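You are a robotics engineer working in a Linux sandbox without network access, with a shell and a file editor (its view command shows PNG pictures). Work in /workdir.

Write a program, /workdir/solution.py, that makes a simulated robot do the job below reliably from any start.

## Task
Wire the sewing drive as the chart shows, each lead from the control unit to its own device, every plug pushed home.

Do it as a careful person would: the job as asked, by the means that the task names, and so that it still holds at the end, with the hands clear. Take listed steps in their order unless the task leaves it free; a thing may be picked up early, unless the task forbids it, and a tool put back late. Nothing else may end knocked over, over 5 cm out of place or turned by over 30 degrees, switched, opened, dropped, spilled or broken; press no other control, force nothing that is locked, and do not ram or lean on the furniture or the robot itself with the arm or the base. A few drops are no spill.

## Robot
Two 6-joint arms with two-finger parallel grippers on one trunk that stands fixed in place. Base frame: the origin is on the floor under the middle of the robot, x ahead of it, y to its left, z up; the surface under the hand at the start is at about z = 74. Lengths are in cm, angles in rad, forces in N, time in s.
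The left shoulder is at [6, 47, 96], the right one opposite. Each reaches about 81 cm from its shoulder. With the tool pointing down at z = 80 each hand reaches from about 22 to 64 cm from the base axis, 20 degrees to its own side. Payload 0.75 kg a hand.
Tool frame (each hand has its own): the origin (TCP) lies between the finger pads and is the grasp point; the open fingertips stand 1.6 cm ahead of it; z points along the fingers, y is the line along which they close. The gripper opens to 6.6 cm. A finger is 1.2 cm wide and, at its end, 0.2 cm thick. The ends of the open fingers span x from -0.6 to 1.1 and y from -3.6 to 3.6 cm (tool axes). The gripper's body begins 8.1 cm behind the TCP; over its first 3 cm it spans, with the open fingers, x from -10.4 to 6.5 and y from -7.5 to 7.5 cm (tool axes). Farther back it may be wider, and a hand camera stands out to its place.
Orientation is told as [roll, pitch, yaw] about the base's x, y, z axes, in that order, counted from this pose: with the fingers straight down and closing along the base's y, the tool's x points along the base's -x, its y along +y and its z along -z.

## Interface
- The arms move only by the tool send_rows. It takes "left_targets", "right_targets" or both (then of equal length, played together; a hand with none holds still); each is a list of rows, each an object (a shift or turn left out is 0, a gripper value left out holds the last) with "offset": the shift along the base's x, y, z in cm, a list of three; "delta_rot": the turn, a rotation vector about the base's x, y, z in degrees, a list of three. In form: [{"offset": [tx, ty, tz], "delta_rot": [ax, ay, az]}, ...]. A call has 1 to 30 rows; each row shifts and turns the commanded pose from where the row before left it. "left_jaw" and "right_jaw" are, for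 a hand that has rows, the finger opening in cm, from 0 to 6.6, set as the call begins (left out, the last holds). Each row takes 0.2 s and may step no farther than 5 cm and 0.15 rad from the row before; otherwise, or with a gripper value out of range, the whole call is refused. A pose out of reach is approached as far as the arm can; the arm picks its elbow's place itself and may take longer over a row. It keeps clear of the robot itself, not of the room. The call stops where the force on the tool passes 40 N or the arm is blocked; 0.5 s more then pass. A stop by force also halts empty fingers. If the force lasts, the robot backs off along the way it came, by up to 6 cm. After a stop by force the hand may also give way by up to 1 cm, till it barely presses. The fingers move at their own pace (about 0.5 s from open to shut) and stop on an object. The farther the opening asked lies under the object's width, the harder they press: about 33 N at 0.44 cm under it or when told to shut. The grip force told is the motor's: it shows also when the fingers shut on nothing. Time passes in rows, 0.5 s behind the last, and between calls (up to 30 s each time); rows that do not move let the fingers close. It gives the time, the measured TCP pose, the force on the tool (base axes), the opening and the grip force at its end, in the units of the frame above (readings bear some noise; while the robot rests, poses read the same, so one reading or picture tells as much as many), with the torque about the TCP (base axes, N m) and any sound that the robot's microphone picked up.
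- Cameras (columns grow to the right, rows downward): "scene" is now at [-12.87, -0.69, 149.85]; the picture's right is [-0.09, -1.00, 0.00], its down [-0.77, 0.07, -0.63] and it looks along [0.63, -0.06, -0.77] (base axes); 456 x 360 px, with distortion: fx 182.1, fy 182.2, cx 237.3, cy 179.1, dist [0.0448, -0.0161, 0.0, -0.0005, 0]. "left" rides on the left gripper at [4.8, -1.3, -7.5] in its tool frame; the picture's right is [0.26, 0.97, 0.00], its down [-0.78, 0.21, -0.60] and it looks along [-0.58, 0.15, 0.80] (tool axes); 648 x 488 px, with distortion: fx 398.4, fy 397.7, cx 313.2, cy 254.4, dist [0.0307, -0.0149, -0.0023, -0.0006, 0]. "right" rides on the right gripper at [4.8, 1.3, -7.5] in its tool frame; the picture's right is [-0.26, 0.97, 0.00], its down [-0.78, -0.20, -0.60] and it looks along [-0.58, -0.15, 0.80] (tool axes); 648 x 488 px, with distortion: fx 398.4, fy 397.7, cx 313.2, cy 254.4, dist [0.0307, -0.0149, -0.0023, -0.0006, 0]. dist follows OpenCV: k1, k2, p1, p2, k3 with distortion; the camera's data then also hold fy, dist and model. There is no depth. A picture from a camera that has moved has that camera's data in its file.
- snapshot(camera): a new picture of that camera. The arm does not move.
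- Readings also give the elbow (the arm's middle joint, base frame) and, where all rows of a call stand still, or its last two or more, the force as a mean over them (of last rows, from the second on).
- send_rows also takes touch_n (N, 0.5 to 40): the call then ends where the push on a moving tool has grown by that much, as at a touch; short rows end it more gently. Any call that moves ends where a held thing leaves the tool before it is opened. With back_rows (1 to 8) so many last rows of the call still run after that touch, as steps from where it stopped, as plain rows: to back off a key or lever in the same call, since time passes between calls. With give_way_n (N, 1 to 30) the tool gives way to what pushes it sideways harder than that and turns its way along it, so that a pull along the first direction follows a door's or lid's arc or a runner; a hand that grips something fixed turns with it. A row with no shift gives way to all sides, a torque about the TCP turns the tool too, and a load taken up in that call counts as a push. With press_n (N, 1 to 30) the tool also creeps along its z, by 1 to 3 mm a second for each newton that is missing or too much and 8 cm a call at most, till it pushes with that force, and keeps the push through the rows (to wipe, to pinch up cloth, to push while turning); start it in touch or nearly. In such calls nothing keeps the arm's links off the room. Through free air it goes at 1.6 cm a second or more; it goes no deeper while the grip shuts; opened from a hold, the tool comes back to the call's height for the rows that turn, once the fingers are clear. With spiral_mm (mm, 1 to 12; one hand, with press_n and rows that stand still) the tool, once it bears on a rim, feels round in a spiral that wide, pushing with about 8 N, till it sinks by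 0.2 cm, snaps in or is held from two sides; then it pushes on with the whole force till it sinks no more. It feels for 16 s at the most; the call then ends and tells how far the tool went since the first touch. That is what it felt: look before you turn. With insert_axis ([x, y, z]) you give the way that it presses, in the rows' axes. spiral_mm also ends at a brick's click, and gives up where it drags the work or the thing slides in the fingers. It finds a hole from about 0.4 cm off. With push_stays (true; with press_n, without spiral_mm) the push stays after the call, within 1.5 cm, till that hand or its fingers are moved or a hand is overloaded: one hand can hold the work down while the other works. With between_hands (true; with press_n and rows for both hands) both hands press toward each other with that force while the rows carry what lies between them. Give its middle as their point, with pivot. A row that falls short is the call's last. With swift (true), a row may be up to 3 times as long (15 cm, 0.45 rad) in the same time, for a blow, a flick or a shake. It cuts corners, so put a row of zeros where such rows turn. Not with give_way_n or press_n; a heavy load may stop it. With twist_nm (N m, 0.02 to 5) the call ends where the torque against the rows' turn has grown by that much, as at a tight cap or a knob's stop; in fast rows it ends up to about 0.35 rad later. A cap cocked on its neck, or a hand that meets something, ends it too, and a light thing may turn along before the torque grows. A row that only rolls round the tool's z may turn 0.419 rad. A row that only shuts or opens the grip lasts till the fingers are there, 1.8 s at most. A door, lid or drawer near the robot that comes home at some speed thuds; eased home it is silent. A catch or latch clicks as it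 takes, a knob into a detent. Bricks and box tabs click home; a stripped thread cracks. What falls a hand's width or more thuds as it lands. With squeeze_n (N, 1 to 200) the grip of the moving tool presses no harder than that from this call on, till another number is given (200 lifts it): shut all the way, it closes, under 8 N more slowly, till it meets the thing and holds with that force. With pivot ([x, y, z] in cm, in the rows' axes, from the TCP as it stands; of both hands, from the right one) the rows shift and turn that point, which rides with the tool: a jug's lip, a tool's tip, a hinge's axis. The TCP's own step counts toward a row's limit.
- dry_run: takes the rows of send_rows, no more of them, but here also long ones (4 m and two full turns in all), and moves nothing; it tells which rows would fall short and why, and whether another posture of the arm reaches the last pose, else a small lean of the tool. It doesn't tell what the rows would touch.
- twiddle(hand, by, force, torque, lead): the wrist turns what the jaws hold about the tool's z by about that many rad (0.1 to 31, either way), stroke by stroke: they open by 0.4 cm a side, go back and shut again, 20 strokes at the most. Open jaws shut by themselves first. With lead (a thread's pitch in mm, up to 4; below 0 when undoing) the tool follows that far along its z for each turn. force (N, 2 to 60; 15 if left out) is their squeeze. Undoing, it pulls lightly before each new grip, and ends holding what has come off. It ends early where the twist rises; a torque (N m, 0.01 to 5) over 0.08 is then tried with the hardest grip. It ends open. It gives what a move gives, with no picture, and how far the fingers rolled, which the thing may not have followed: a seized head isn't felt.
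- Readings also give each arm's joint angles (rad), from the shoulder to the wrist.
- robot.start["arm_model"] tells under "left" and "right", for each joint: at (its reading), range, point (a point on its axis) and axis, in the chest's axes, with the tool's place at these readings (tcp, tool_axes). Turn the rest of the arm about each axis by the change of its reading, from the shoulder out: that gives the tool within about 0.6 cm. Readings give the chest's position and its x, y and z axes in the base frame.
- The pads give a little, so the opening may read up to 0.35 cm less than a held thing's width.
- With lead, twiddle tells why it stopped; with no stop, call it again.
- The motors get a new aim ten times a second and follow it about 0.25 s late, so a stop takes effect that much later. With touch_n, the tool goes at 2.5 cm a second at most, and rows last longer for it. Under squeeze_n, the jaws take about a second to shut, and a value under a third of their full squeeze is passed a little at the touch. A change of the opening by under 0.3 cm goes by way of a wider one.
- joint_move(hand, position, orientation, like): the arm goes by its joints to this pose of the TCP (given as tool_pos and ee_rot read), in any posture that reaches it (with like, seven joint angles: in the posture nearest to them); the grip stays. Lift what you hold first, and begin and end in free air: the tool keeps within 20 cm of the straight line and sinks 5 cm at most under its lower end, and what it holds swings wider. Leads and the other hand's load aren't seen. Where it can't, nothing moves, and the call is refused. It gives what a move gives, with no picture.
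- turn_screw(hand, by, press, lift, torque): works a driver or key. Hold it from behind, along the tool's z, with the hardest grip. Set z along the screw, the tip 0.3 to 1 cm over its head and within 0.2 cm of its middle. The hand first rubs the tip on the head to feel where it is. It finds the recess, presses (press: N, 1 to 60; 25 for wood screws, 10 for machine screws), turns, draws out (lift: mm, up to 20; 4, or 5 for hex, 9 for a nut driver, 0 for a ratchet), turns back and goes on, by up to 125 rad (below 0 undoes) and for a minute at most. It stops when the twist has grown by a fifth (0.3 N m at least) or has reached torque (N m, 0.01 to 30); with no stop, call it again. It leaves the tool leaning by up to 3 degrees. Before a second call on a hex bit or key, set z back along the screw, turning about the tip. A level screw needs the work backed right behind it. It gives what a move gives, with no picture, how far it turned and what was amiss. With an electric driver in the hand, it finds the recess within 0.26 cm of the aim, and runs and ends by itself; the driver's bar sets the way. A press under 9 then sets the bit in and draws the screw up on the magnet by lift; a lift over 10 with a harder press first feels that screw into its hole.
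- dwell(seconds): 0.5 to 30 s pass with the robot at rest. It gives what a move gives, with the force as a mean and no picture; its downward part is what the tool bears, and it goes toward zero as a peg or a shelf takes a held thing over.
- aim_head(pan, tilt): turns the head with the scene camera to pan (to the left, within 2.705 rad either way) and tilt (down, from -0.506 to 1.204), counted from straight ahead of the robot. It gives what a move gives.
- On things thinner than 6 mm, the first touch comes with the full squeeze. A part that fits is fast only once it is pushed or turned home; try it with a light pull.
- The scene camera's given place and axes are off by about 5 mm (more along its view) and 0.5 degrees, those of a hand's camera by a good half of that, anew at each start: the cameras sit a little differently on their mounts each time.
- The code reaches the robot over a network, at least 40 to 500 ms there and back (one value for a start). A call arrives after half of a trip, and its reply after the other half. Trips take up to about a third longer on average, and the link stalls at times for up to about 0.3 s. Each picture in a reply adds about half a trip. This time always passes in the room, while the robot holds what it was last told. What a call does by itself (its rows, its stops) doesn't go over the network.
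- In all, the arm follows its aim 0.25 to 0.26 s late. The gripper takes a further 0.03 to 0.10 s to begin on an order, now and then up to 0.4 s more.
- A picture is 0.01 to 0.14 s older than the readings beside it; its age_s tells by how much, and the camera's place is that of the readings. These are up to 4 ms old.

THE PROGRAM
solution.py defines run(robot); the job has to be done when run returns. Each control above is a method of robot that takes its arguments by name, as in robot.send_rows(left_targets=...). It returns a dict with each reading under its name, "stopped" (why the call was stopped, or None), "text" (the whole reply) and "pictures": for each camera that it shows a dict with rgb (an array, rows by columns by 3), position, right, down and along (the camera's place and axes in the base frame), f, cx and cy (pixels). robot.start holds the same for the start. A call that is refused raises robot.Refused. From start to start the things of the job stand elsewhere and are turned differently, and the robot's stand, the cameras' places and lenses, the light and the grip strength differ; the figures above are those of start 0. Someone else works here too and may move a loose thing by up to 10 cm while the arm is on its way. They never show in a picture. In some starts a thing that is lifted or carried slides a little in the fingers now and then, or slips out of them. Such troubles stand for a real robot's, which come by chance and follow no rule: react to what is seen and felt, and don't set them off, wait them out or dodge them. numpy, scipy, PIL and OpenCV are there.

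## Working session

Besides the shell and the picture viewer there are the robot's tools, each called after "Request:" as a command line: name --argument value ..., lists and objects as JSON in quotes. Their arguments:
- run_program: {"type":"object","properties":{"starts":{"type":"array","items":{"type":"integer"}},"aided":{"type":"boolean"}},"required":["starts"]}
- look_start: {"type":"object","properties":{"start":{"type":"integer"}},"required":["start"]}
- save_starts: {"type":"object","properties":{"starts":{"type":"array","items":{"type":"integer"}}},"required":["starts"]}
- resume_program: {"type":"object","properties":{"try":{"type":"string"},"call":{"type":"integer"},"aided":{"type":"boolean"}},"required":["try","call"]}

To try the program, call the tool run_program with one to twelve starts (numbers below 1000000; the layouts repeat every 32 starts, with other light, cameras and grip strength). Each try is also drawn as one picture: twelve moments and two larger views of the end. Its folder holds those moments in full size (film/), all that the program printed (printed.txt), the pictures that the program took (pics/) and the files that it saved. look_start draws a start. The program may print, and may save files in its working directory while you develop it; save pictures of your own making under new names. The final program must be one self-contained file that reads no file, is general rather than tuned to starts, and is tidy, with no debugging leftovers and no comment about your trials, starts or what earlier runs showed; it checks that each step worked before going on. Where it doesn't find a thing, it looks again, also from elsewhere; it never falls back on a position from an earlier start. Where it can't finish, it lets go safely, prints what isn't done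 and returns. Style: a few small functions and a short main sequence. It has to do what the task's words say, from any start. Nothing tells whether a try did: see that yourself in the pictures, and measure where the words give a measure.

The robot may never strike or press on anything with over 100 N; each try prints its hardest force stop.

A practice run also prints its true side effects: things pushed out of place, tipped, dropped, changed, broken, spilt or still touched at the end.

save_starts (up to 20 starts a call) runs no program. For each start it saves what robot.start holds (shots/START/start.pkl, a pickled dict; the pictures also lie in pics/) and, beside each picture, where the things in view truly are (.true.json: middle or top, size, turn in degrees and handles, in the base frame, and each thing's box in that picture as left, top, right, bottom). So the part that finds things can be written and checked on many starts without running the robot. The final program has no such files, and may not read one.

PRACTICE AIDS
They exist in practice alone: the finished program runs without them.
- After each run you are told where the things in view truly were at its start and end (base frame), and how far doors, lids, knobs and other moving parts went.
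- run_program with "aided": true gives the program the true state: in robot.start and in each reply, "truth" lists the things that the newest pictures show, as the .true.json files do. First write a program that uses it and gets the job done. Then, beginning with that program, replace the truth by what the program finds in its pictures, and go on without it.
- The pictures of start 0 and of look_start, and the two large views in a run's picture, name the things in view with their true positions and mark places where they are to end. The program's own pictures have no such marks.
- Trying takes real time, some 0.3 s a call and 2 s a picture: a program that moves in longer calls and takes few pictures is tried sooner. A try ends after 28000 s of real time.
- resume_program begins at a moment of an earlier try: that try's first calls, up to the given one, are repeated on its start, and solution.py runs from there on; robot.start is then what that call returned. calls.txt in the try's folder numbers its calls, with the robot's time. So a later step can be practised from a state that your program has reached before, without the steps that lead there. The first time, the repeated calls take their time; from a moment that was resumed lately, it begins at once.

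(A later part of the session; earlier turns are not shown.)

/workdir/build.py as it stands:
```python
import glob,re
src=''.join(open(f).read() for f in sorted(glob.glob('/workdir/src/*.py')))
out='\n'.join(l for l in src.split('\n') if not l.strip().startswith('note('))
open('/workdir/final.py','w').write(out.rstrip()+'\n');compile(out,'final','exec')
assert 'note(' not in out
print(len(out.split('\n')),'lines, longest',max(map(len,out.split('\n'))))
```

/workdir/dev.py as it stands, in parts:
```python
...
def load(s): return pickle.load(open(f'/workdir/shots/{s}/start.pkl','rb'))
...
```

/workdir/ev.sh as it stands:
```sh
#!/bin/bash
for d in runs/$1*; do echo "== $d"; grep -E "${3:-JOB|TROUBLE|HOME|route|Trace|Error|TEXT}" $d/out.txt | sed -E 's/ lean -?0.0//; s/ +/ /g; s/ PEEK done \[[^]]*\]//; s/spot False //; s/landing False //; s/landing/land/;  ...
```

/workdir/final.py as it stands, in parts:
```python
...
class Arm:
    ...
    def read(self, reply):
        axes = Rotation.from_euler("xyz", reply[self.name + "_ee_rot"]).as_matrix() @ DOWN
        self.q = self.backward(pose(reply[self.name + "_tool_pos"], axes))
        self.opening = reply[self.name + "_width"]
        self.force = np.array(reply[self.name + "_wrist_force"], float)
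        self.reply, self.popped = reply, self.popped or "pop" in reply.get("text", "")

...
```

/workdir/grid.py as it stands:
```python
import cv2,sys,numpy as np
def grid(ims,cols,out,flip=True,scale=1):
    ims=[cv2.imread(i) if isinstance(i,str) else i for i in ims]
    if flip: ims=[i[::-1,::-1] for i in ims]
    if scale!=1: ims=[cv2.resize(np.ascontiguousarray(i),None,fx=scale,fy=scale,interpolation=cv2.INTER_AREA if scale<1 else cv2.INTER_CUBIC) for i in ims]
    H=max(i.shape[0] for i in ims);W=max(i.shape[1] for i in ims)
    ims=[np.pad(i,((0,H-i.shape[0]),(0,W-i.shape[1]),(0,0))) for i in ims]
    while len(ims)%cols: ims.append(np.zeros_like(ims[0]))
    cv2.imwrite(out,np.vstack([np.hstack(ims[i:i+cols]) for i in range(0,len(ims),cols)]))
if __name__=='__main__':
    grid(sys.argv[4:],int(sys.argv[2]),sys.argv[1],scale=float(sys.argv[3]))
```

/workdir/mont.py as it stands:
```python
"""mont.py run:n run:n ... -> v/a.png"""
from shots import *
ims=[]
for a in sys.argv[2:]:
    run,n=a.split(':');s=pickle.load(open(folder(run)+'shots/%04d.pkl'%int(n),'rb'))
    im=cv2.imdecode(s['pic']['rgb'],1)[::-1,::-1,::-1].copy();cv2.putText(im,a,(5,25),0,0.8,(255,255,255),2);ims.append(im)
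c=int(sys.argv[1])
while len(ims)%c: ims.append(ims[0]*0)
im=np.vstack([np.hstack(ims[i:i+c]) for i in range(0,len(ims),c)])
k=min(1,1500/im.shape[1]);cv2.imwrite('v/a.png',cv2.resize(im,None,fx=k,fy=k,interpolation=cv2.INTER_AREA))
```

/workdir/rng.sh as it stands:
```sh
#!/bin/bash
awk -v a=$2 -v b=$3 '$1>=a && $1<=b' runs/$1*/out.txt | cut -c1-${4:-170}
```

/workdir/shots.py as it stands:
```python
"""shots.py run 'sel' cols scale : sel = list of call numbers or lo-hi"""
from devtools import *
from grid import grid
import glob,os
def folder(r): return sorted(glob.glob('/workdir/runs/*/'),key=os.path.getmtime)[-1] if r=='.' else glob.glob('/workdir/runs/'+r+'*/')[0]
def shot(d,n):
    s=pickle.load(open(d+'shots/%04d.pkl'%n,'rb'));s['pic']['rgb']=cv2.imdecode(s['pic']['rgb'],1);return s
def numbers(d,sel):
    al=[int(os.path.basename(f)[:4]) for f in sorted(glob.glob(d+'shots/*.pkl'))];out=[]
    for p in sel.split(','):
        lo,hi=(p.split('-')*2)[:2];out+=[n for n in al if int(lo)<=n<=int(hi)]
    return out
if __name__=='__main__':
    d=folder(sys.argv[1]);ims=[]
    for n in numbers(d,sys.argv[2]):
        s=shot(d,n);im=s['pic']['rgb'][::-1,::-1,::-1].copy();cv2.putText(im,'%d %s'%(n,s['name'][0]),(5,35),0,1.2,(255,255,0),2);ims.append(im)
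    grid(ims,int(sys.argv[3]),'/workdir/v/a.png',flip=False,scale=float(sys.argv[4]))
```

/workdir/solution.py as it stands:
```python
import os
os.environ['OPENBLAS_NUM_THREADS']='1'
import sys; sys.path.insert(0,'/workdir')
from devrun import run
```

```bash
cd /workdir; python - <<'E'
from shots import *
s=pickle.load(open(folder('038_start212')+'shots/0206.pkl','rb'));print(s['q'].round(2))
E
grep -h -B3 "passed its limit\|was blocked" runs/03[0-8]*/out.txt | grep -v "push\|pull\|TEXT\|^--" | cut -c1-150 | head -40; ./ev.sh 038_start212 150 'JOB|TROUBLE' | sed -n 5,14p
```

```text
[ 0.19  1.15  2.39  1.23  0.54 -2.38]
426 down [-0.1   0.2  -0.12  0.42  0.13 -0.03]
427 width 1.99
427 TROUBLE the fingers did not close squarely on the red plug alone
594 down [ 0.33  0.3   0.23  0.89 -0.44  0.17]
595 width 1.89
596 hoist ['(-11.1 -8.7 52.5 yaw 83) pitch 95', '(-15.6 11.4 52.5 yaw 83) pitch 95', '(-19.5 -21.2 30.3 yaw -96) pitch 65'] [0.61 0.22 0.3 ]
598 TROUBLE the right arm fell short: stopped in row 6 (right hand): the force on the tool passed its limit at 40 N (the readings are from after the s
669 TROUBLE the yellow plug does not come out of its socket
327 JOB right red cost 21.8 grasp 7.0 0.35 pitch 0  lean 0.0 edge  crossed from (-4.0 -10.8 1.0 yaw 80) roll -90 spot (-10.5 -7.8 0.7 yaw 150) landing
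329    look right True (-3.9 -10.8 4.7 yaw -100) jump [-0.04 -0.08 -0.06  0.18 -0.1  -0.03] rt 414
329 hover fit 0.88 [-0.18 -0.08  0.13  0.78  0.37  2.74] roll -89 vs truth [-0.09  0.07  0.13] pitch -0.7 yaw -56.6
333 TROUBLE the right arm fell short: stopped in row 1 (right hand): the force on the tool passed its limit at 42 N (the readings are from after the s
441 down [ 0.07  0.08  0.03  0.02 -0.12 -0.02]
442 width 1.36
442 hoist ['(-10.9 -27.7 53.3 yaw 83) pitch 95', '(-20.3 -17.8 53.3 yaw 83) pitch 95', '(-16.3 19.3 30.1 yaw -96) pitch 80'] [0.35 0.45 0.54]
444 TROUBLE the right arm fell short: stopped in row 10 (right hand): the force on the tool passed its limit at 40 N (the readings are from after the 
445 put down (-13.5 -40.0 0.8 yaw -90)
447 put down (-15.0 -38.5 0.8 yaw -90)
452 TROUBLE outside the right arm fell short: stopped in row 14 (right hand): the force on the tool passed its limit at 56 N (the readings are from af
452 CHECKPOINT cpu 42
453 TROUBLE outside the right arm fell short: stopped in row 3 (right hand): the force on the tool passed its limit at 40 N (the readings are from aft
453 CHECKPOINT cpu 43
454 TROUBLE outside the right arm fell short: stopped in row 4 (right hand): the force on the tool passed its limit at 40 N (the readings are from aft
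454 CHECKPOINT cpu 43
455 TROUBLE outside the right arm fell short: stopped in row 4 (right hand): the force on the tool passed its limit at 40 N (the readings are from aft
455 CHECKPOINT cpu 44
456 TROUBLE outside the right arm fell short: stopped in row 4 (right hand): the force on the tool passed its limit at 40 N (the readings are from aft
456 CHECKPOINT cpu 44
457 TROUBLE outside the right arm fell short: stopped in row 3 (right hand): the force on the tool passed its limit at 40 N (the readings are from aft
457 CHECKPOINT cpu 45
458 TROUBLE outside the right arm fell short: stopped in row 4 (right hand): the force on the tool passed its limit at 40 N (the readings are from aft
458 CHECKPOINT cpu 45
459 TROUBLE outside the right arm fell short: stopped in row 4 (right hand): the force on the tool passed its limit at 40 N (the readings are from aft
459 CHECKPOINT cpu 45
460 TROUBLE outside the right arm fell short: stopped in row 4 (right hand): the force on the tool passed its limit at 40 N (the readings are from aft
460 CHECKPOINT cpu 46
461 TROUBLE outside the right arm fell short: stopped in row 4 (right hand): the force on the tool passed its limit at 40 N (the readings are from aft
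461 CHECKPOINT cpu 46
462 TROUBLE outside the right arm fell short: stopped in row 4 (right hand): the force on the tool passed its limit at 40 N (the readings are from aft
462 CHECKPOINT cpu 47
102 TROUBLE replan roll 0 tilt 12
106 JOB right blue cost 2.7 grasp 0.4 -0.10 pitch 40 from (-13.4 0.6 y -29) roll 0 land (-12.0 -26.0 y -96) to 0.00
151 JOB right blue cost 1.5 grasp 1.0 -0.55 pitch 10 from (-10.3 -25.2 y -50) to -20.00
187 TROUBLE reversed white (-17.4 1.2 y -100) 0.00 1.00
190 TROUBLE reversed yellow (-8.1 -12.9 y -80) 0.00 1.00
190 JOB right yellow cost 14.3 grasp 1.4 -0.55 pitch 28 from (-3.7 -31.5 y -80) spot (-12.0 10.9 y 0) land (-12.0 -22.0 y -90) to None
197 TROUBLE the fingers did not close squarely on the yellow plug alone
204 JOB right red cost 20.3 grasp 2.3 -0.10 pitch 35 crossed from (-21.7 -24.6 y 80) land (-12.0 -24.0 y -96) to 4.20
208 TROUBLE short: stopped in row 1 (right hand): the force on the tool passed its limit at 42 N (the readings are from after the stop)
216 JOB right yellow cost 19.4 grasp 5.9 0.35 pitch -14 from (-4.9 -31.9 y -80) spot (-18.0 10.9 y 180) land (-12.0 -22.0 y -79) to None
```

```bash
cd /workdir; python mont.py 3 038_start212:204 038_start212:206 038_start212:213; ./rng.sh 038_start212 204 214 260
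```

```text
204    look right True (-23.0 -23.0 18.5 yaw -179) jump [-0.02  0.02 -0.04 -0.08 -0.04 -0.01] rt 292
204    plugs [('y', '(-2.4 -31.3 0.8 yaw -69)', 0.81), ('y', '(-4.8 -31.9 0.8 yaw -80)', 0.8), ('r', '(-21.7 -24.6 0.7 yaw 80)', 0.81), ('r', '(-18.0 -25.0 0.7 yaw 80)', 0.66), ('g', '(-13.5 45.2 0.8 yaw 100)', 0.85), ('g', '(-9.7 45.5 0.8 yaw 100)', 0.78), ('
204 JOB right red cost 20.3 grasp 2.3 -0.10 pitch 35  lean 0.0   crossed from (-21.7 -24.6 0.7 yaw 80)  spot False landing (-12.0 -24.0 0.7 yaw -96) to 4.20
206    look right True (-23.0 -25.8 4.6 yaw -100) jump [-0.03 -0.01 -0.02  0.09  0.06 -0.07] rt 297
206 hover fit 0.84 [-0.01  0.08 -0.06 -0.41 -0.09  2.86] roll 0 vs truth [ 0.04 -0.07 -0.06] pitch 0.4 yaw -0.1
208    TEXT stopped in row 1 (right hand): the force on the tool passed its limit at 42 N (the readings are from after the stop); the commanded pose is now the measured one
208 TROUBLE the right arm fell short: stopped in row 1 (right hand): the force on the tool passed its limit at 42 N (the readings are from after the stop); the commanded pose is now the measured one
213    look right False (-24.2 -25.5 17.7 yaw 179) jump [ 0.05  0.04  0.03 -0.12 -0.02  0.05] rt 305
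213 CHECKPOINT cpu 24
```

View /workdir/v/a.png

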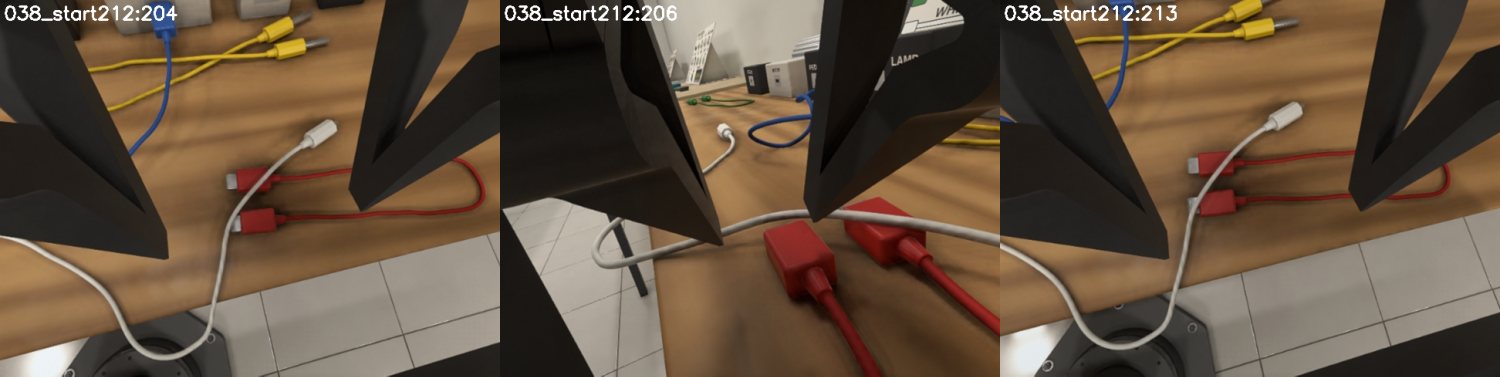

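```bash
cd /workdir; python build.py && cp final.py solution.py && cp final.py final_v12.py && cp -r src src_v12; grep -n -i "note(\|truth\|located\|peek\|brief\|open(\|pickle\|start [0-9]\|trial\|debug\|earlier run" solution.py; python -m pyflakes solution.py 2>&1 | head; python - <<'E'
import ast,re
s=open('/workdir/solution.py').read();t=ast.parse(s)
fs=[n for n in ast.walk(t) if isinstance(n,ast.FunctionDef)]
print('unused:',[f.name for f in fs if len(re.findall(r'\b'+f.name+r'\b',s))<2])
print('longest:',sorted(((f.end_lineno-f.lineno+1,f.name) for f in fs),reverse=True)[:6],len(fs))
names=[x.id for n in t.body if isinstance(n,ast.Assign) for x in ast.walk(n.targets[0]) if isinstance(x,ast.Name)]
print('unused consts:',[n for n in names if len(re.findall(r'\b'+n+r'\b',s))<2])
E
```

```text
1987 lines, longest 120
354:        trials = [shifted(view.camera, (x, y, 0)) @ pose(d * Z, turn(roll * Z))
356:        starts += search_model(model, view, trials, int(np.clip(1500 * swing + 40 * shift.max(), 24, 96)))
python3.13: No module named pyflakes
unused: ['run']
longest: [(35, 'fit_edges'), (26, 'ways_to_grasp'), (25, 'search_model'), (24, 'update'), (24, 'seat'), (24, 'fit_plug')] 192
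unused consts: []
```

Request:
run_program --starts '[22,23,24,25,26,27,28,29,30,31]'

```text
start 22: the program ran to its end; ended at 1215 s after 619 calls; force stops 0; side effects: none; picture: runs/039_start22/film.png
truly, at the start (base frame, cm): yellow lead middle [41.5, -27.1, 74.3]; yellow plug middle [37.1, -40.3, 74.7], turned 169.0 degrees; yellow plug middle [40.8, -41.0, 74.7], turned 169.0 degrees; red lead middle [23.5, -47.0, 74.3]; red plug middle [25.1, -34.2, 74.7], turned -15.0 degrees; red plug middle [28.7, -35.2, 74.7], turned -15.0 degrees; blue lead middle [37.5, 13.6, 74.3]; blue plug middle [38.2, 0.4, 74.7], turned -168.0 degrees; blue plug middle [42.0, 1.2, 74.7], turned -168.0 degrees; green lead middle [26.8, 13.0, 74.3]; green plug middle [26.8, 27.0, 74.7], turned -8.0 degrees; green plug middle [30.5, 26.5, 74.7], turned -8.0 degrees; white lead middle [36.9, -25.4, 74.3]; white plug middle [34.3, -14.4, 74.7], turned 32.0 degrees; white plug middle [37.5, -12.4, 74.7], turned 32.0 degrees; wiring chart middle [64.9, -16.5, 87.3], turned -90.0 degrees
truly, at the end (base frame, cm): yellow lead middle [36.2, 10.0, 75.6]; yellow plug middle [46.9, -3.6, 77.2], turned 88.0 degrees; yellow plug middle [46.9, 25.0, 77.2], turned -89.0 degrees; red lead middle [34.2, 1.0, 76.7]; red plug middle [45.9, 10.5, 77.2], turned 90.0 degrees; red plug middle [45.9, -7.8, 77.2], turned -91.0 degrees; blue lead middle [34.6, -21.1, 76.2]; blue plug middle [46.1, -12.0, 77.1], turned 90.0 degrees; blue plug middle [46.1, -32.0, 77.2], turned -90.0 degrees; green lead middle [36.1, -29.8, 76.4]; green plug middle [46.9, -16.2, 77.2], turned 88.0 degrees; green plug middle [47.0, -42.5, 77.2], turned 90.0 degrees; white lead middle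 [36.9, -35.2, 76.3]; white plug middle [45.9, -20.4, 77.2], turned -90.0 degrees; white plug middle [45.9, -51.5, 77.2], turned 91.0 degrees
the yellow plug is no longer where it was seen
all plugs are home

start 23: the program ran to its end; ended at 1248 s after 648 calls; force stops 0; side effects: none; picture: runs/039_start23/film.png
truly, at the start (base frame, cm): yellow lead middle [43.4, -16.9, 74.3]; yellow plug middle [36.9, -28.5, 74.7], turned 145.0 degrees; yellow plug middle [40.0, -30.6, 74.7], turned 145.0 degrees; red lead middle [28.1, -31.5, 74.3]; red plug middle [27.5, -18.6, 74.7], turned -6.0 degrees; red plug middle [31.3, -19.0, 74.7], turned -6.0 degrees; blue lead middle [43.0, 33.4, 74.3]; blue plug middle [37.4, 21.8, 74.7], turned 157.0 degrees; blue plug middle [40.9, 20.3, 74.7], turned 157.0 degrees; green lead middle [29.8, 27.0, 74.3]; green plug middle [29.0, 40.9, 74.7], turned -4.0 degrees; green plug middle [32.8, 40.6, 74.7], turned -4.0 degrees; white lead middle [33.8, -11.6, 74.3]; white plug middle [36.1, -3.4, 74.7], turned 27.0 degrees; white plug middle [39.5, -1.7, 74.7], turned 27.0 degrees; wiring chart middle [64.9, -6.5, 87.3], turned -90.0 degrees
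truly, at the end (base frame, cm): yellow lead middle [37.7, 20.9, 76.8]; yellow plug middle [47.0, 6.4, 77.2], turned 90.0 degrees; yellow plug middle [46.9, 35.0, 77.2], turned -90.0 degrees; red lead middle [42.2, 11.9, 75.0]; red plug middle [45.9, 2.2, 77.2], turned -90.0 degrees; red plug middle [45.8, 20.5, 77.2], turned -91.0 degrees; blue lead middle [34.2, -12.3, 75.1]; blue plug middle [46.1, -22.0, 77.1], turned -90.0 degrees; blue plug middle [46.1, -2.0, 77.2], turned -89.0 degrees; green lead middle [37.6, -19.3, 75.3]; green plug middle [47.0, -32.5, 77.2], turned -90.0 degrees; green plug middle [46.9, -6.2, 77.2], turned -90.0 degrees; white lead middle [42.2, -25.0, 76.4]; white plug middle [45.9, -41.5, 77.2], turned -90.0 degrees; white plug middle [45.9, -10.4, 77.2], turned -90.0 degrees
all plugs are home

start 24: the program ran to its end; ended at 1432 s after 762 calls; force stops 2, the hardest at 40 N; side effects: none; picture: runs/039_start24/film.png
truly, at the start (base frame, cm): yellow lead middle [34.8, -30.0, 74.3]; yellow plug middle [38.7, -43.4, 74.7], turned -156.0 degrees; yellow plug middle [42.1, -41.8, 74.7], turned -156.0 degrees; red lead middle [26.4, -31.7, 74.3]; red plug middle [24.7, -18.9, 74.7], turned -1.0 degrees; red plug middle [28.5, -19.0, 74.7], turned -1.0 degrees; blue lead middle [44.6, 24.2, 74.3]; blue plug middle [42.5, 11.2, 74.7], turned 179.0 degrees; blue plug middle [46.3, 11.1, 74.7], turned 179.0 degrees; green lead middle [41.0, 36.2, 74.3]; green plug middle [38.8, 48.5, 74.7], turned 25.0 degrees; green plug middle [42.2, 50.2, 74.7], turned 25.0 degrees; white lead middle [36.4, -16.1, 74.3]; white plug middle [28.7, -5.6, 74.7], turned 28.0 degrees; white plug middle [32.1, -3.8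, 74.7], turned 28.0 degrees; wiring chart middle [64.9, -6.5, 87.3], turned -90.0 degrees
truly, at the end (base frame, cm): yellow lead middle [35.8, 20.9, 76.4]; yellow plug middle [47.0, 35.0, 77.2], turned 90.0 degrees; yellow plug middle [46.9, 6.4, 77.2], turned -90.0 degrees; red lead middle [34.0, 12.3, 76.3]; red plug middle [45.8, 20.5, 77.2], turned -90.0 degrees; red plug middle [45.9, 2.3, 77.2], turned 86.0 degrees; blue lead middle [35.8, -11.8, 75.5]; blue plug middle [46.1, -2.0, 77.2], turned -90.0 degrees; blue plug middle [46.1, -22.0, 77.2], turned -91.0 degrees; green lead middle [40.6, -19.1, 75.7]; green plug middle [46.9, -6.2, 77.2], turned -90.0 degrees; green plug middle [47.0, -32.5, 77.2], turned 90.0 degrees; white lead middle [40.7, -26.9, 76.0]; white plug middle [45.9, -10.5, 77.2], turned -87.0 degrees; white plug middle [45.9, -41.5, 77.2], turned -90.0 degrees
the white plug is not seen between the fingers as it should be
the white plug is not seen between the fingers as it should be
the left arm fell short: stopped in row 6 (left hand): the held thing left the tool; the commanded pose is now the measured one
all plugs are home

start 25: the program ran to its end; ended at 1089 s after 613 calls; force stops 0; side effects: none; picture: runs/039_start25/film.png
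truly, at the start (base frame, cm): yellow lead middle [47.6, -31.3, 74.3]; yellow plug middle [45.3, -45.1, 74.7], turned 179.0 degrees; yellow plug middle [49.1, -45.2, 74.7], turned 178.0 degrees; red lead middle [37.2, -38.1, 74.3]; red plug middle [29.2, -28.0, 74.7], turned 30.0 degrees; red plug middle [32.4, -26.1, 74.7], turned 30.0 degrees; blue lead middle [30.5, 21.7, 74.3]; blue plug middle [30.9, 8.5, 74.7], turned -170.0 degrees; blue plug middle [34.6, 9.2, 74.7], turned -170.0 degrees; green lead middle [45.0, 32.6, 74.3]; green plug middle [42.1, 46.3, 74.7], turned 4.0 degrees; green plug middle [45.9, 46.6, 74.7], turned 4.0 degrees; white lead middle [40.5, -10.5, 74.3]; white plug middle [33.0, 0.1, 74.7], turned 27.0 degrees; white plug middle [36.4, 1.8, 74.7], turned 27.0 degrees; wiring chart middle [69.9, -6.5, 87.3], turned -90.0 degrees
truly, at the end (base frame, cm): yellow lead middle [42.2, 20.5, 75.5]; yellow plug middle [51.9, 6.4, 77.2], turned 90.0 degrees; yellow plug middle [51.9, 35.0, 77.2], turned 91.0 degrees; red lead middle [39.6, 11.5, 76.5]; red plug middle [50.9, 2.2, 77.2], turned -91.0 degrees; red plug middle [50.9, 20.5, 77.1], turned 90.0 degrees; blue lead middle [41.3, -14.4, 77.5]; blue plug middle [51.1, -22.0, 77.2], turned -90.0 degrees; blue plug middle [51.0, -2.0, 77.2], turned 90.0 degrees; green lead middle [40.3, -19.6, 76.1]; green plug middle [51.9, -32.5, 77.2], turned 90.0 degrees; green plug middle [52.0, -6.2, 77.2], turned -89.0 degrees; white lead middle [43.8, -26.1, 75.5]; white plug middle [50.9, -41.4, 77.2], turned -92.0 degrees; white plug middle [50.8, -10.4, 77.2], turned -89.0 degrees
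the red plug has slipped out of the fingers
all plugs are home

start 26: the program ran to its end; ended at 1318 s after 633 calls; force stops 0; side effects: none; picture: runs/039_start26/film.png
truly, at the start (base frame, cm): yellow lead middle [45.6, -13.6, 74.3]; yellow plug middle [43.2, -27.4, 74.7], turned 178.0 degrees; yellow plug middle [47.0, -27.5, 74.7], turned 178.0 degrees; red lead middle [31.8, -30.1, 74.3]; red plug middle [29.6, -17.4, 74.7], turned 2.0 degrees; red plug middle [33.4, -17.3, 74.7], turned 1.0 degrees; blue lead middle [47.9, 39.4, 74.3]; blue plug middle [41.5, 28.4, 74.7], turned 150.0 degrees; blue plug middle [44.8, 26.4, 74.7], turned 150.0 degrees; green lead middle [29.0, 40.8, 74.3]; green plug middle [30.9, 54.6, 74.7], turned -16.0 degrees; green plug middle [34.6, 53.6, 74.7], turned -16.0 degrees; white lead middle [28.2, 7.4, 74.3]; white plug middle [29.8, 20.3, 74.7], turned -15.0 degrees; white plug middle [33.4, 19.3, 74.7], turned -15.0 degrees
truly, at the end (base frame, cm): yellow lead middle [40.6, 30.8, 75.3]; yellow plug middle [51.9, 16.4, 77.2], turned -90.0 degrees; yellow plug middle [52.0, 45.0, 77.2], turned -90.0 degrees; red lead middle [39.4, 20.5, 75.6]; red plug middle [50.9, 12.2, 77.2], turned 90.0 degrees; red plug middle [50.9, 30.5, 77.2], turned -90.0 degrees; blue lead middle [42.3, -5.0, 76.8]; blue plug middle [51.0, 7.9, 77.2], turned -88.0 degrees; blue plug middle [51.1, -11.9, 77.2], turned 88.0 degrees; green lead middle [44.3, -11.5, 76.1]; green plug middle [51.9, -22.5, 77.2], turned 91.0 degrees; green plug middle [51.9, 3.8, 77.2], turned -90.0 degrees; white lead middle [41.3, -15.7, 75.4]; white plug middle [50.9, -0.4, 77.2], turned -90.0 degrees; white plug middle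 [50.9, -31.4, 77.2], turned -92.0 degrees
the fingers did not close squarely on the blue plug alone
all plugs are home

start 27: the program ran to its end; ended at 1523 s after 680 calls; force stops 0; side effects: none; picture: runs/039_start27/film.png
truly, at the start (base frame, cm): yellow lead middle [48.4, -18.3, 74.4]; yellow plug middle [42.6, -30.5, 74.7], turned 154.0 degrees; yellow plug middle [46.0, -32.2, 74.7], turned 153.0 degrees; red lead middle [34.7, -28.0, 74.3]; red plug middle [32.9, -15.2, 74.7], turned 0.0 degrees; red plug middle [36.7, -15.3, 74.7], turned 0.0 degrees; blue lead middle [49.6, 21.2, 74.4]; blue plug middle [45.5, 9.4, 74.7], turned 155.0 degrees; blue plug middle [48.9, 7.9, 74.7], turned 155.0 degrees; green lead middle [47.2, 37.3, 74.3]; green plug middle [40.5, 49.5, 74.7], turned 22.0 degrees; green plug middle [44.0, 51.0, 74.7], turned 22.0 degrees; white lead middle [44.6, -11.1, 74.3]; white plug middle [36.8, -0.7, 74.7], turned 28.0 degrees; white plug middle [40.2, 1.1, 74.7], turned 28.0 degrees; wiring chart middle [69.5, -1.3, 87.3], turned -89.0 degrees
truly, at the end (base frame, cm): yellow lead middle [41.2, 26.8, 76.5]; yellow plug middle [52.0, 40.0, 77.2], turned 90.0 degrees; yellow plug middle [51.9, 11.4, 77.2], turned -90.0 degrees; red lead middle [40.5, 16.7, 75.9]; red plug middle [50.8, 7.2, 77.2], turned -89.0 degrees; red plug middle [50.8, 25.5, 77.2], turned -89.0 degrees; blue lead middle [41.4, -7.1, 75.5]; blue plug middle [51.1, -16.9, 77.2], turned 89.0 degrees; blue plug middle [51.1, 3.0, 77.2], turned 90.0 degrees; green lead middle [40.8, -14.3, 75.4]; green plug middle [52.0, -27.5, 77.2], turned -90.0 degrees; green plug middle [52.0, -1.2, 77.2], turned 90.0 degrees; white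 lead middle [41.3, -20.8, 75.3]; white plug middle [50.9, -5.4, 77.2], turned -89.0 degrees; white plug middle [51.0, -36.4, 77.2], turned -91.0 degrees
the white plug sits too awkwardly in the fingers
all plugs are home

start 28: the program ran to its end; ended at 2205 s after 1155 calls; force stops 5, the hardest at 40 N; side effects: none; picture: runs/039_start28/film.png
truly, at the start (base frame, cm): yellow lead middle [49.8, -28.1, 74.3]; yellow plug middle [45.4, -40.4, 74.7], turned 152.0 degrees; yellow plug middle [48.8, -42.2, 74.7], turned 152.0 degrees; red lead middle [35.9, -37.0, 74.3]; red plug middle [32.8, -24.5, 74.7], turned 6.0 degrees; red plug middle [36.5, -24.1, 74.7], turned 6.0 degrees; blue lead middle [49.9, 20.8, 74.4]; blue plug middle [46.8, 9.5, 74.7], turned 150.0 degrees; blue plug middle [50.1, 7.6, 74.7], turned 150.0 degrees; green lead middle [41.6, 28.0, 74.3]; green plug middle [32.6, 38.6, 74.7], turned 33.0 degrees; green plug middle [35.8, 40.7, 74.7], turned 33.0 degrees; white lead middle [31.6, -16.0, 74.3]; white plug middle [29.1, -4.8, 74.7], turned -4.0 degrees; wiring chart middle [69.9, -11.5, 87.3], turned -90.0 degrees
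truly, at the end (base frame, cm): yellow lead middle [40.8, 15.6, 75.3]; yellow plug middle [52.0, 30.0, 77.2], turned 90.0 degrees; red lead middle [39.0, 6.3, 75.2]; red plug middle [50.9, 15.5, 77.2], turned -90.0 degrees; blue lead middle [45.6, -14.2, 76.4]; blue plug middle [51.1, -26.9, 77.2], turned -91.0 degrees; green lead middle [40.2, -23.2, 76.5]; green plug middle [51.9, -37.5, 77.2], turned 89.0 degrees; green plug middle [52.0, -11.2, 77.2], turned 90.0 degrees; white lead middle [42.4, -32.5, 76.1]; white plug middle [51.0, -46.5, 77.2], turned 90.0 degrees; white plug middle [50.9, -15.4, 77.2], turned -90.0 degrees
the yellow plug is not seen between the fingers as it should be
the yellow plug is no longer where it was seen
the yellow plug is no longer where it was seen
the left arm fell short: stopped in row 15 (left hand): the held thing left the tool; the commanded pose is now the measured one
the yellow plug is no longer where it was seen
the right arm fell short: stopped in row 5 (right hand): the held thing left the tool; the commanded pose is now the measured one
the right arm fell short: stopped in row 13 (right hand): the held thing left the tool; the commanded pose is now the measured one
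the left arm fell short: something holds it back
the left arm fell short: stopped in row 13 (left hand): the force on the tool passed its limit at 40 N (the readings are from after the stop); the commanded pose is now the measured one
the left arm fell short: stopped in row 13 (left hand): the force on the tool passed its limit at 40 N (the readings are from after the stop); the commanded pose is now the measured one
the left arm fell short: stopped in row 11 (left hand): the force on the tool passed its limit at 40 N (the readings are from after the stop); the commanded pose is now the measured one
the left arm fell short: something holds it back
the left arm fell short: something holds it back
the yellow plug sits too awkwardly in the fingers
the right arm fell short: stopped in row 7 (right hand): the held thing left the tool; the commanded pose is now the measured one
all plugs are home

start 29: the program ran to its end; ended at 1151 s after 667 calls; force stops 0; side effects: none; picture: runs/039_start29/film.png
truly, at the start (base frame, cm): yellow lead middle [43.5, -8.5, 74.3]; yellow plug middle [38.5, -21.5, 74.7], turned 167.0 degrees; yellow plug middle [42.2, -22.4, 74.7], turned 167.0 degrees; red lead middle [36.5, -23.4, 74.3]; red plug middle [31.3, -12.3, 74.7], turned 30.0 degrees; red plug middle [34.6, -10.4, 74.7], turned 30.0 degrees; blue lead middle [37.7, 36.6, 74.3]; blue plug middle [36.3, 23.5, 74.7], turned -178.0 degrees; blue plug middle [40.1, 23.6, 74.7], turned -178.0 degrees; green lead middle [44.8, 39.6, 74.3]; green plug middle [40.0, 52.7, 74.7], turned 13.0 degrees; green plug middle [43.7, 53.5, 74.7], turned 13.0 degrees; white lead middle [34.7, 2.5, 74.3]; white plug middle [36.2, 15.3, 74.7], turned -15.0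 degrees; white plug middle [39.9, 14.3, 74.7], turned -15.0 degrees; wiring chart middle [69.9, 3.5, 87.3], turned -90.0 degrees
truly, at the end (base frame, cm): yellow lead middle [40.7, 30.6, 75.6]; yellow plug middle [52.0, 45.0, 77.2], turned 90.0 degrees; yellow plug middle [52.0, 16.4, 77.2], turned 90.0 degrees; red lead middle [39.4, 20.8, 75.7]; red plug middle [50.9, 12.2, 77.1], turned 89.0 degrees; red plug middle [50.9, 30.5, 77.2], turned -90.0 degrees; blue lead middle [47.2, -3.2, 75.7]; blue plug middle [51.0, 8.0, 77.2], turned -90.0 degrees; green lead middle [40.5, -9.8, 75.6]; green plug middle [52.0, 3.8, 77.2], turned -89.0 degrees; white lead middle [42.4, -15.6, 75.6]; white plug middle [50.9, -31.4, 77.2], turned -91.0 degrees; white plug middle [50.9, -0.3, 77.2], turned 88.0 degrees
the left arm fell short: stopped in row 5 (left hand): the held thing left the tool; the commanded pose is now the measured one
all plugs are home

start 30: the program ran to its end; ended at 1621 s after 897 calls; force stops 4, the hardest at 40 N; side effects: none; picture: runs/039_start30/film.png
truly, at the start (base frame, cm): yellow lead middle [46.6, -8.8, 74.3]; yellow plug middle [43.7, -22.4, 74.7], turned 176.0 degrees; yellow plug middle [47.5, -22.7, 74.7], turned 176.0 degrees; red lead middle [38.1, -25.0, 74.3]; red plug middle [31.0, -14.3, 74.7], turned 25.0 degrees; red plug middle [34.4, -12.6, 74.7], turned 25.0 degrees; blue lead middle [44.2, 30.0, 74.3]; blue plug middle [42.8, 16.9, 74.7], turned -178.0 degrees; blue plug middle [46.6, 17.0, 74.7], turned -178.0 degrees; green lead middle [30.5, 39.2, 74.3]; green plug middle [30.4, 53.1, 74.7], turned -8.0 degrees; green plug middle [34.2, 52.6, 74.7], turned -8.0 degrees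; white lead middle [37.1, 3.7, 74.3]; white plug middle [29.3, 14.0, 74.7], turned 29.0 degrees; white plug middle [32.6, 15.8, 74.7], turned 29.0 degrees; wiring chart middle [69.9, 3.5, 87.3], turned -90.0 degrees
truly, at the end (base frame, cm): yellow lead middle [40.5, 30.5, 75.8]; yellow plug middle [51.9, 45.0, 77.2], turned 91.0 degrees; yellow plug middle [52.0, 16.4, 77.2], turned -48.0 degrees; red lead middle [39.1, 20.7, 75.2]; red plug middle [50.9, 30.4, 77.1], turned -88.0 degrees; red plug middle [50.9, 12.3, 77.2], turned -92.0 degrees; blue lead middle [40.1, -3.4, 75.9]; blue plug middle [50.9, 7.9, 77.2], turned -86.0 degrees; blue plug middle [51.0, -12.0, 77.2], turned 90.0 degrees; green lead middle [40.1, -9.6, 75.5]; green plug middle [52.0, 3.8, 77.2], turned -90.0 degrees; green plug middle [52.0, -22.5, 77.2], turned -90.0 degrees; white lead middle [41.4, -15.4, 75.7]; white plug middle [51.0, -0.4, 77.2], turned -90.0 degrees; white plug middle [51.0, -31.5, 77.2], turned -90.0 degrees
the right arm fell short: out of reach
the fingers did not close squarely on the white plug alone
the white plug sits too awkwardly in the fingers
all plugs are home

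start 31: the program ran to its end; ended at 1305 s after 659 calls; force stops 0; side effects: none; picture: runs/039_start31/film.png
truly, at the start (base frame, cm): yellow lead middle [36.4, -16.7, 74.4]; yellow plug middle [41.7, -29.5, 74.7], turned -151.0 degrees; yellow plug middle [45.1, -27.7, 74.7], turned -149.0 degrees; red lead middle [33.0, -13.0, 74.4]; red plug middle [39.7, -2.1, 74.7], turned -42.0 degrees; red plug middle [42.7, -4.5, 74.7], turned -40.0 degrees; blue lead middle [31.5, 39.2, 74.3]; blue plug middle [34.4, 26.4, 74.7], turned -162.0 degrees; blue plug middle [37.8, 27.6, 74.7], turned -160.0 degrees; green lead middle [24.5, 40.9, 74.4]; green plug middle [28.4, 53.9, 74.7], turned -28.0 degrees; green plug middle [31.8, 53.0, 74.7], turned -17.0 degrees; white lead middle [27.0, 3.9, 74.3]; white plug middle [31.2, 16.2, 74.7], turned -27.0 degrees; white plug middle [34.6, 14.4, 74.7], turned -27.0 degrees; wiring chart middle [64.9, 3.5, 87.3], turned -90.0 degrees
truly, at the end (base frame, cm): yellow lead middle [35.8, 30.5, 75.6]; yellow plug middle [46.9, 45.0, 77.2], turned 90.0 degrees; yellow plug middle [46.9, 16.4, 77.2], turned 90.0 degrees; red lead middle [34.3, 21.1, 75.5]; red plug middle [45.8, 30.5, 77.2], turned 90.0 degrees; red plug middle [45.8, 12.3, 77.2], turned -91.0 degrees; blue lead middle [35.9, -1.9, 75.3]; blue plug middle [46.0, -11.9, 77.2], turned -91.0 degrees; green lead middle [36.4, -9.6, 76.3]; green plug middle [46.9, -22.5, 77.2], turned -91.0 degrees; green plug middle [46.9, 3.8, 77.2], turned -90.0 degrees; white lead middle [36.6, -15.7, 75.3]; white plug middle [45.9, -0.4, 77.2], turned -90.0 degrees; white plug middle [46.0, -31.5, 77.3], turned -90.0 degrees
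all plugs are home
```

```bash
cd /workdir; cmp solution.py final_v12.py && echo same; cat last.py; ls; ls -d */039* 039* 2>/dev/null
```

```text
same
"""last.py run n [cols] -> v/a.png : the last n hand pictures of a run, upright"""
import sys,glob,cv2,numpy as np
fs=sorted(glob.glob('runs/%s*/pics/*.png'%sys.argv[1]),key=lambda f:int(f.split('/')[-1].split('_')[0]))[-int(sys.argv[2]):]
ims=[]
for f in fs:
    im=cv2.imread(f)[::-1,::-1].copy();cv2.putText(im,f.split('/')[-1],(5,25),0,0.8,(255,255,255),2);ims.append(im)
c=int(sys.argv[3]) if len(sys.argv)>3 else 3
while len(ims)%c: ims.append(ims[0]*0)
im=np.vstack([np.hstack(ims[i:i+c]) for i in range(0,len(ims),c)])
k=min(1,1600/im.shape[1]);cv2.imwrite('v/a.png',cv2.resize(im,None,fx=k,fy=k,interpolation=cv2.INTER_AREA))
__pycache__
build.py
dev.py
devrun.py
devtools.py
e1.py
e2.py
e3.py
e40.py
e50.py
e51.py
e52.py
e53.py
e54.py
e60.py
e61.py
e62.py
e63.py
e64.py
e65.py
e66.py
e67.py
ed.py
ev.sh
final.py
final_v10.py
final_v12.py
fit0.pkl
fit1.pkl
fit2.pkl
fit4.pkl
grid.py
homefits.pkl
kin.py
land.py
last.py
mont.py
mos.py
o1.txt
o2.txt
pics
plot.py
pushes.py
replay.py
rng.sh
runs
seg.py
sfm.py
sfm0.pkl
sfm0r.pkl
shots
shots.py
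solution.py
src
src_v1
src_v10
src_v11
src_v12
src_v2
src_v3
src_v4
src_v5
src_v6
src_v7
src_v8
src_v9
start0
stub.py
t1.py
t10.py
t11.py
t12.py
t13.py
t14.py
t15.py
t16.py
t17.py
t18.py
t19.py
t2.py
t20.py
t21.py
t22.py
t23.py
t3.py
t30.py
t31.py
t32.py
t33.py
t34.py
t4.py
t40.py
t41.py
t42.py
t43.py
t44.py
t45.py
t46.py
t47.pkl
t47.py
t48.py
t49.py
t5.py
t50.py
t51.py
t52.py
t53.py
t54.py
t55.py
t56.py
t57.py
t58.py
t59.py
t6.py
t60.py
t61.py
t61b.py
t62.py
t63.py
t64.py
t65.py
t7.py
t8.py
t9.py
trk.py
v
runs/039_start22
runs/039_start23
runs/039_start24
runs/039_start25
runs/039_start26
runs/039_start27
runs/039_start28
runs/039_start29
runs/039_start30
runs/039_start31
```

```bash
cd /workdir; for s in 28 29 31 30; do echo == $s; ls runs/039_start$s; ls runs/039_start$s/pics/*.png | sed 's#.*/##' | sort -n | tail -14 | tr '\n' ' '; echo; cat runs/039_start$s/printed.txt | tail -40; done; python last.py 039_start28 9 3; cp v/a.png v/a28.png; python last.py 039_start29 9 3; cp v/a.png v/a29.png; python last.py 039_start31 9 3; cp v/a.png v/a31.png; python last.py 039_start30 9 3; cp v/a.png v/a30.png
```

```text
== 28
calls.txt
film
film.png
pics
printed.txt
solution.py
1162_right.png 1173_right.png 1175_right.png 1182_right.png 1185_right.png 1205_right.png 1207_right.png 1209_right.png 1211_right.png 1213_right.png 1215_right.png 1218_left.png 1220_left.png 1222_left.png 
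the yellow plug is not seen between the fingers as it should be
the yellow plug is no longer where it was seen
the yellow plug is no longer where it was seen
the left arm fell short: stopped in row 15 (left hand): the held thing left the tool; the commanded pose is now the measured one
the yellow plug is no longer where it was seen
the right arm fell short: stopped in row 5 (right hand): the held thing left the tool; the commanded pose is now the measured one
the right arm fell short: stopped in row 13 (right hand): the held thing left the tool; the commanded pose is now the measured one
the left arm fell short: something holds it back
the left arm fell short: stopped in row 13 (left hand): the force on the tool passed its limit at 40 N (the readings are from after the stop); the commanded pose is now the measured one
the left arm fell short: stopped in row 13 (left hand): the force on the tool passed its limit at 40 N (the readings are from after the stop); the commanded pose is now the measured one
the left arm fell short: stopped in row 11 (left hand): the force on the tool passed its limit at 40 N (the readings are from after the stop); the commanded pose is now the measured one
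the left arm fell short: something holds it back
the left arm fell short: something holds it back
the yellow plug sits too awkwardly in the fingers
the right arm fell short: stopped in row 7 (right hand): the held thing left the tool; the commanded pose is now the measured one
all plugs are home
== 29
calls.txt
film
film.png
pics
printed.txt
solution.py
663_right.png 665_right.png 667_right.png 675_right.png 678_right.png 706_right.png 708_right.png 710_right.png 712_right.png 714_right.png 717_left.png 719_left.png 721_left.png 723_left.png 
the left arm fell short: stopped in row 5 (left hand): the held thing left the tool; the commanded pose is now the measured one
all plugs are home
== 31
calls.txt
film
film.png
pics
printed.txt
solution.py
639_left.png 651_left.png 657_right.png 665_right.png 668_right.png 696_right.png 698_right.png 700_right.png 702_right.png 704_right.png 710_left.png 712_left.png 714_left.png 716_left.png 
all plugs are home
== 30
calls.txt
film
film.png
pics
printed.txt
solution.py
901_right.png 910_right.png 912_right.png 919_right.png 922_right.png 941_right.png 943_right.png 945_right.png 947_right.png 949_right.png 953_left.png 955_left.png 957_left.png 959_left.png 
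the right arm fell short: out of reach
the fingers did not close squarely on the white plug alone
the white plug sits too awkwardly in the fingers
all plugs are home
```

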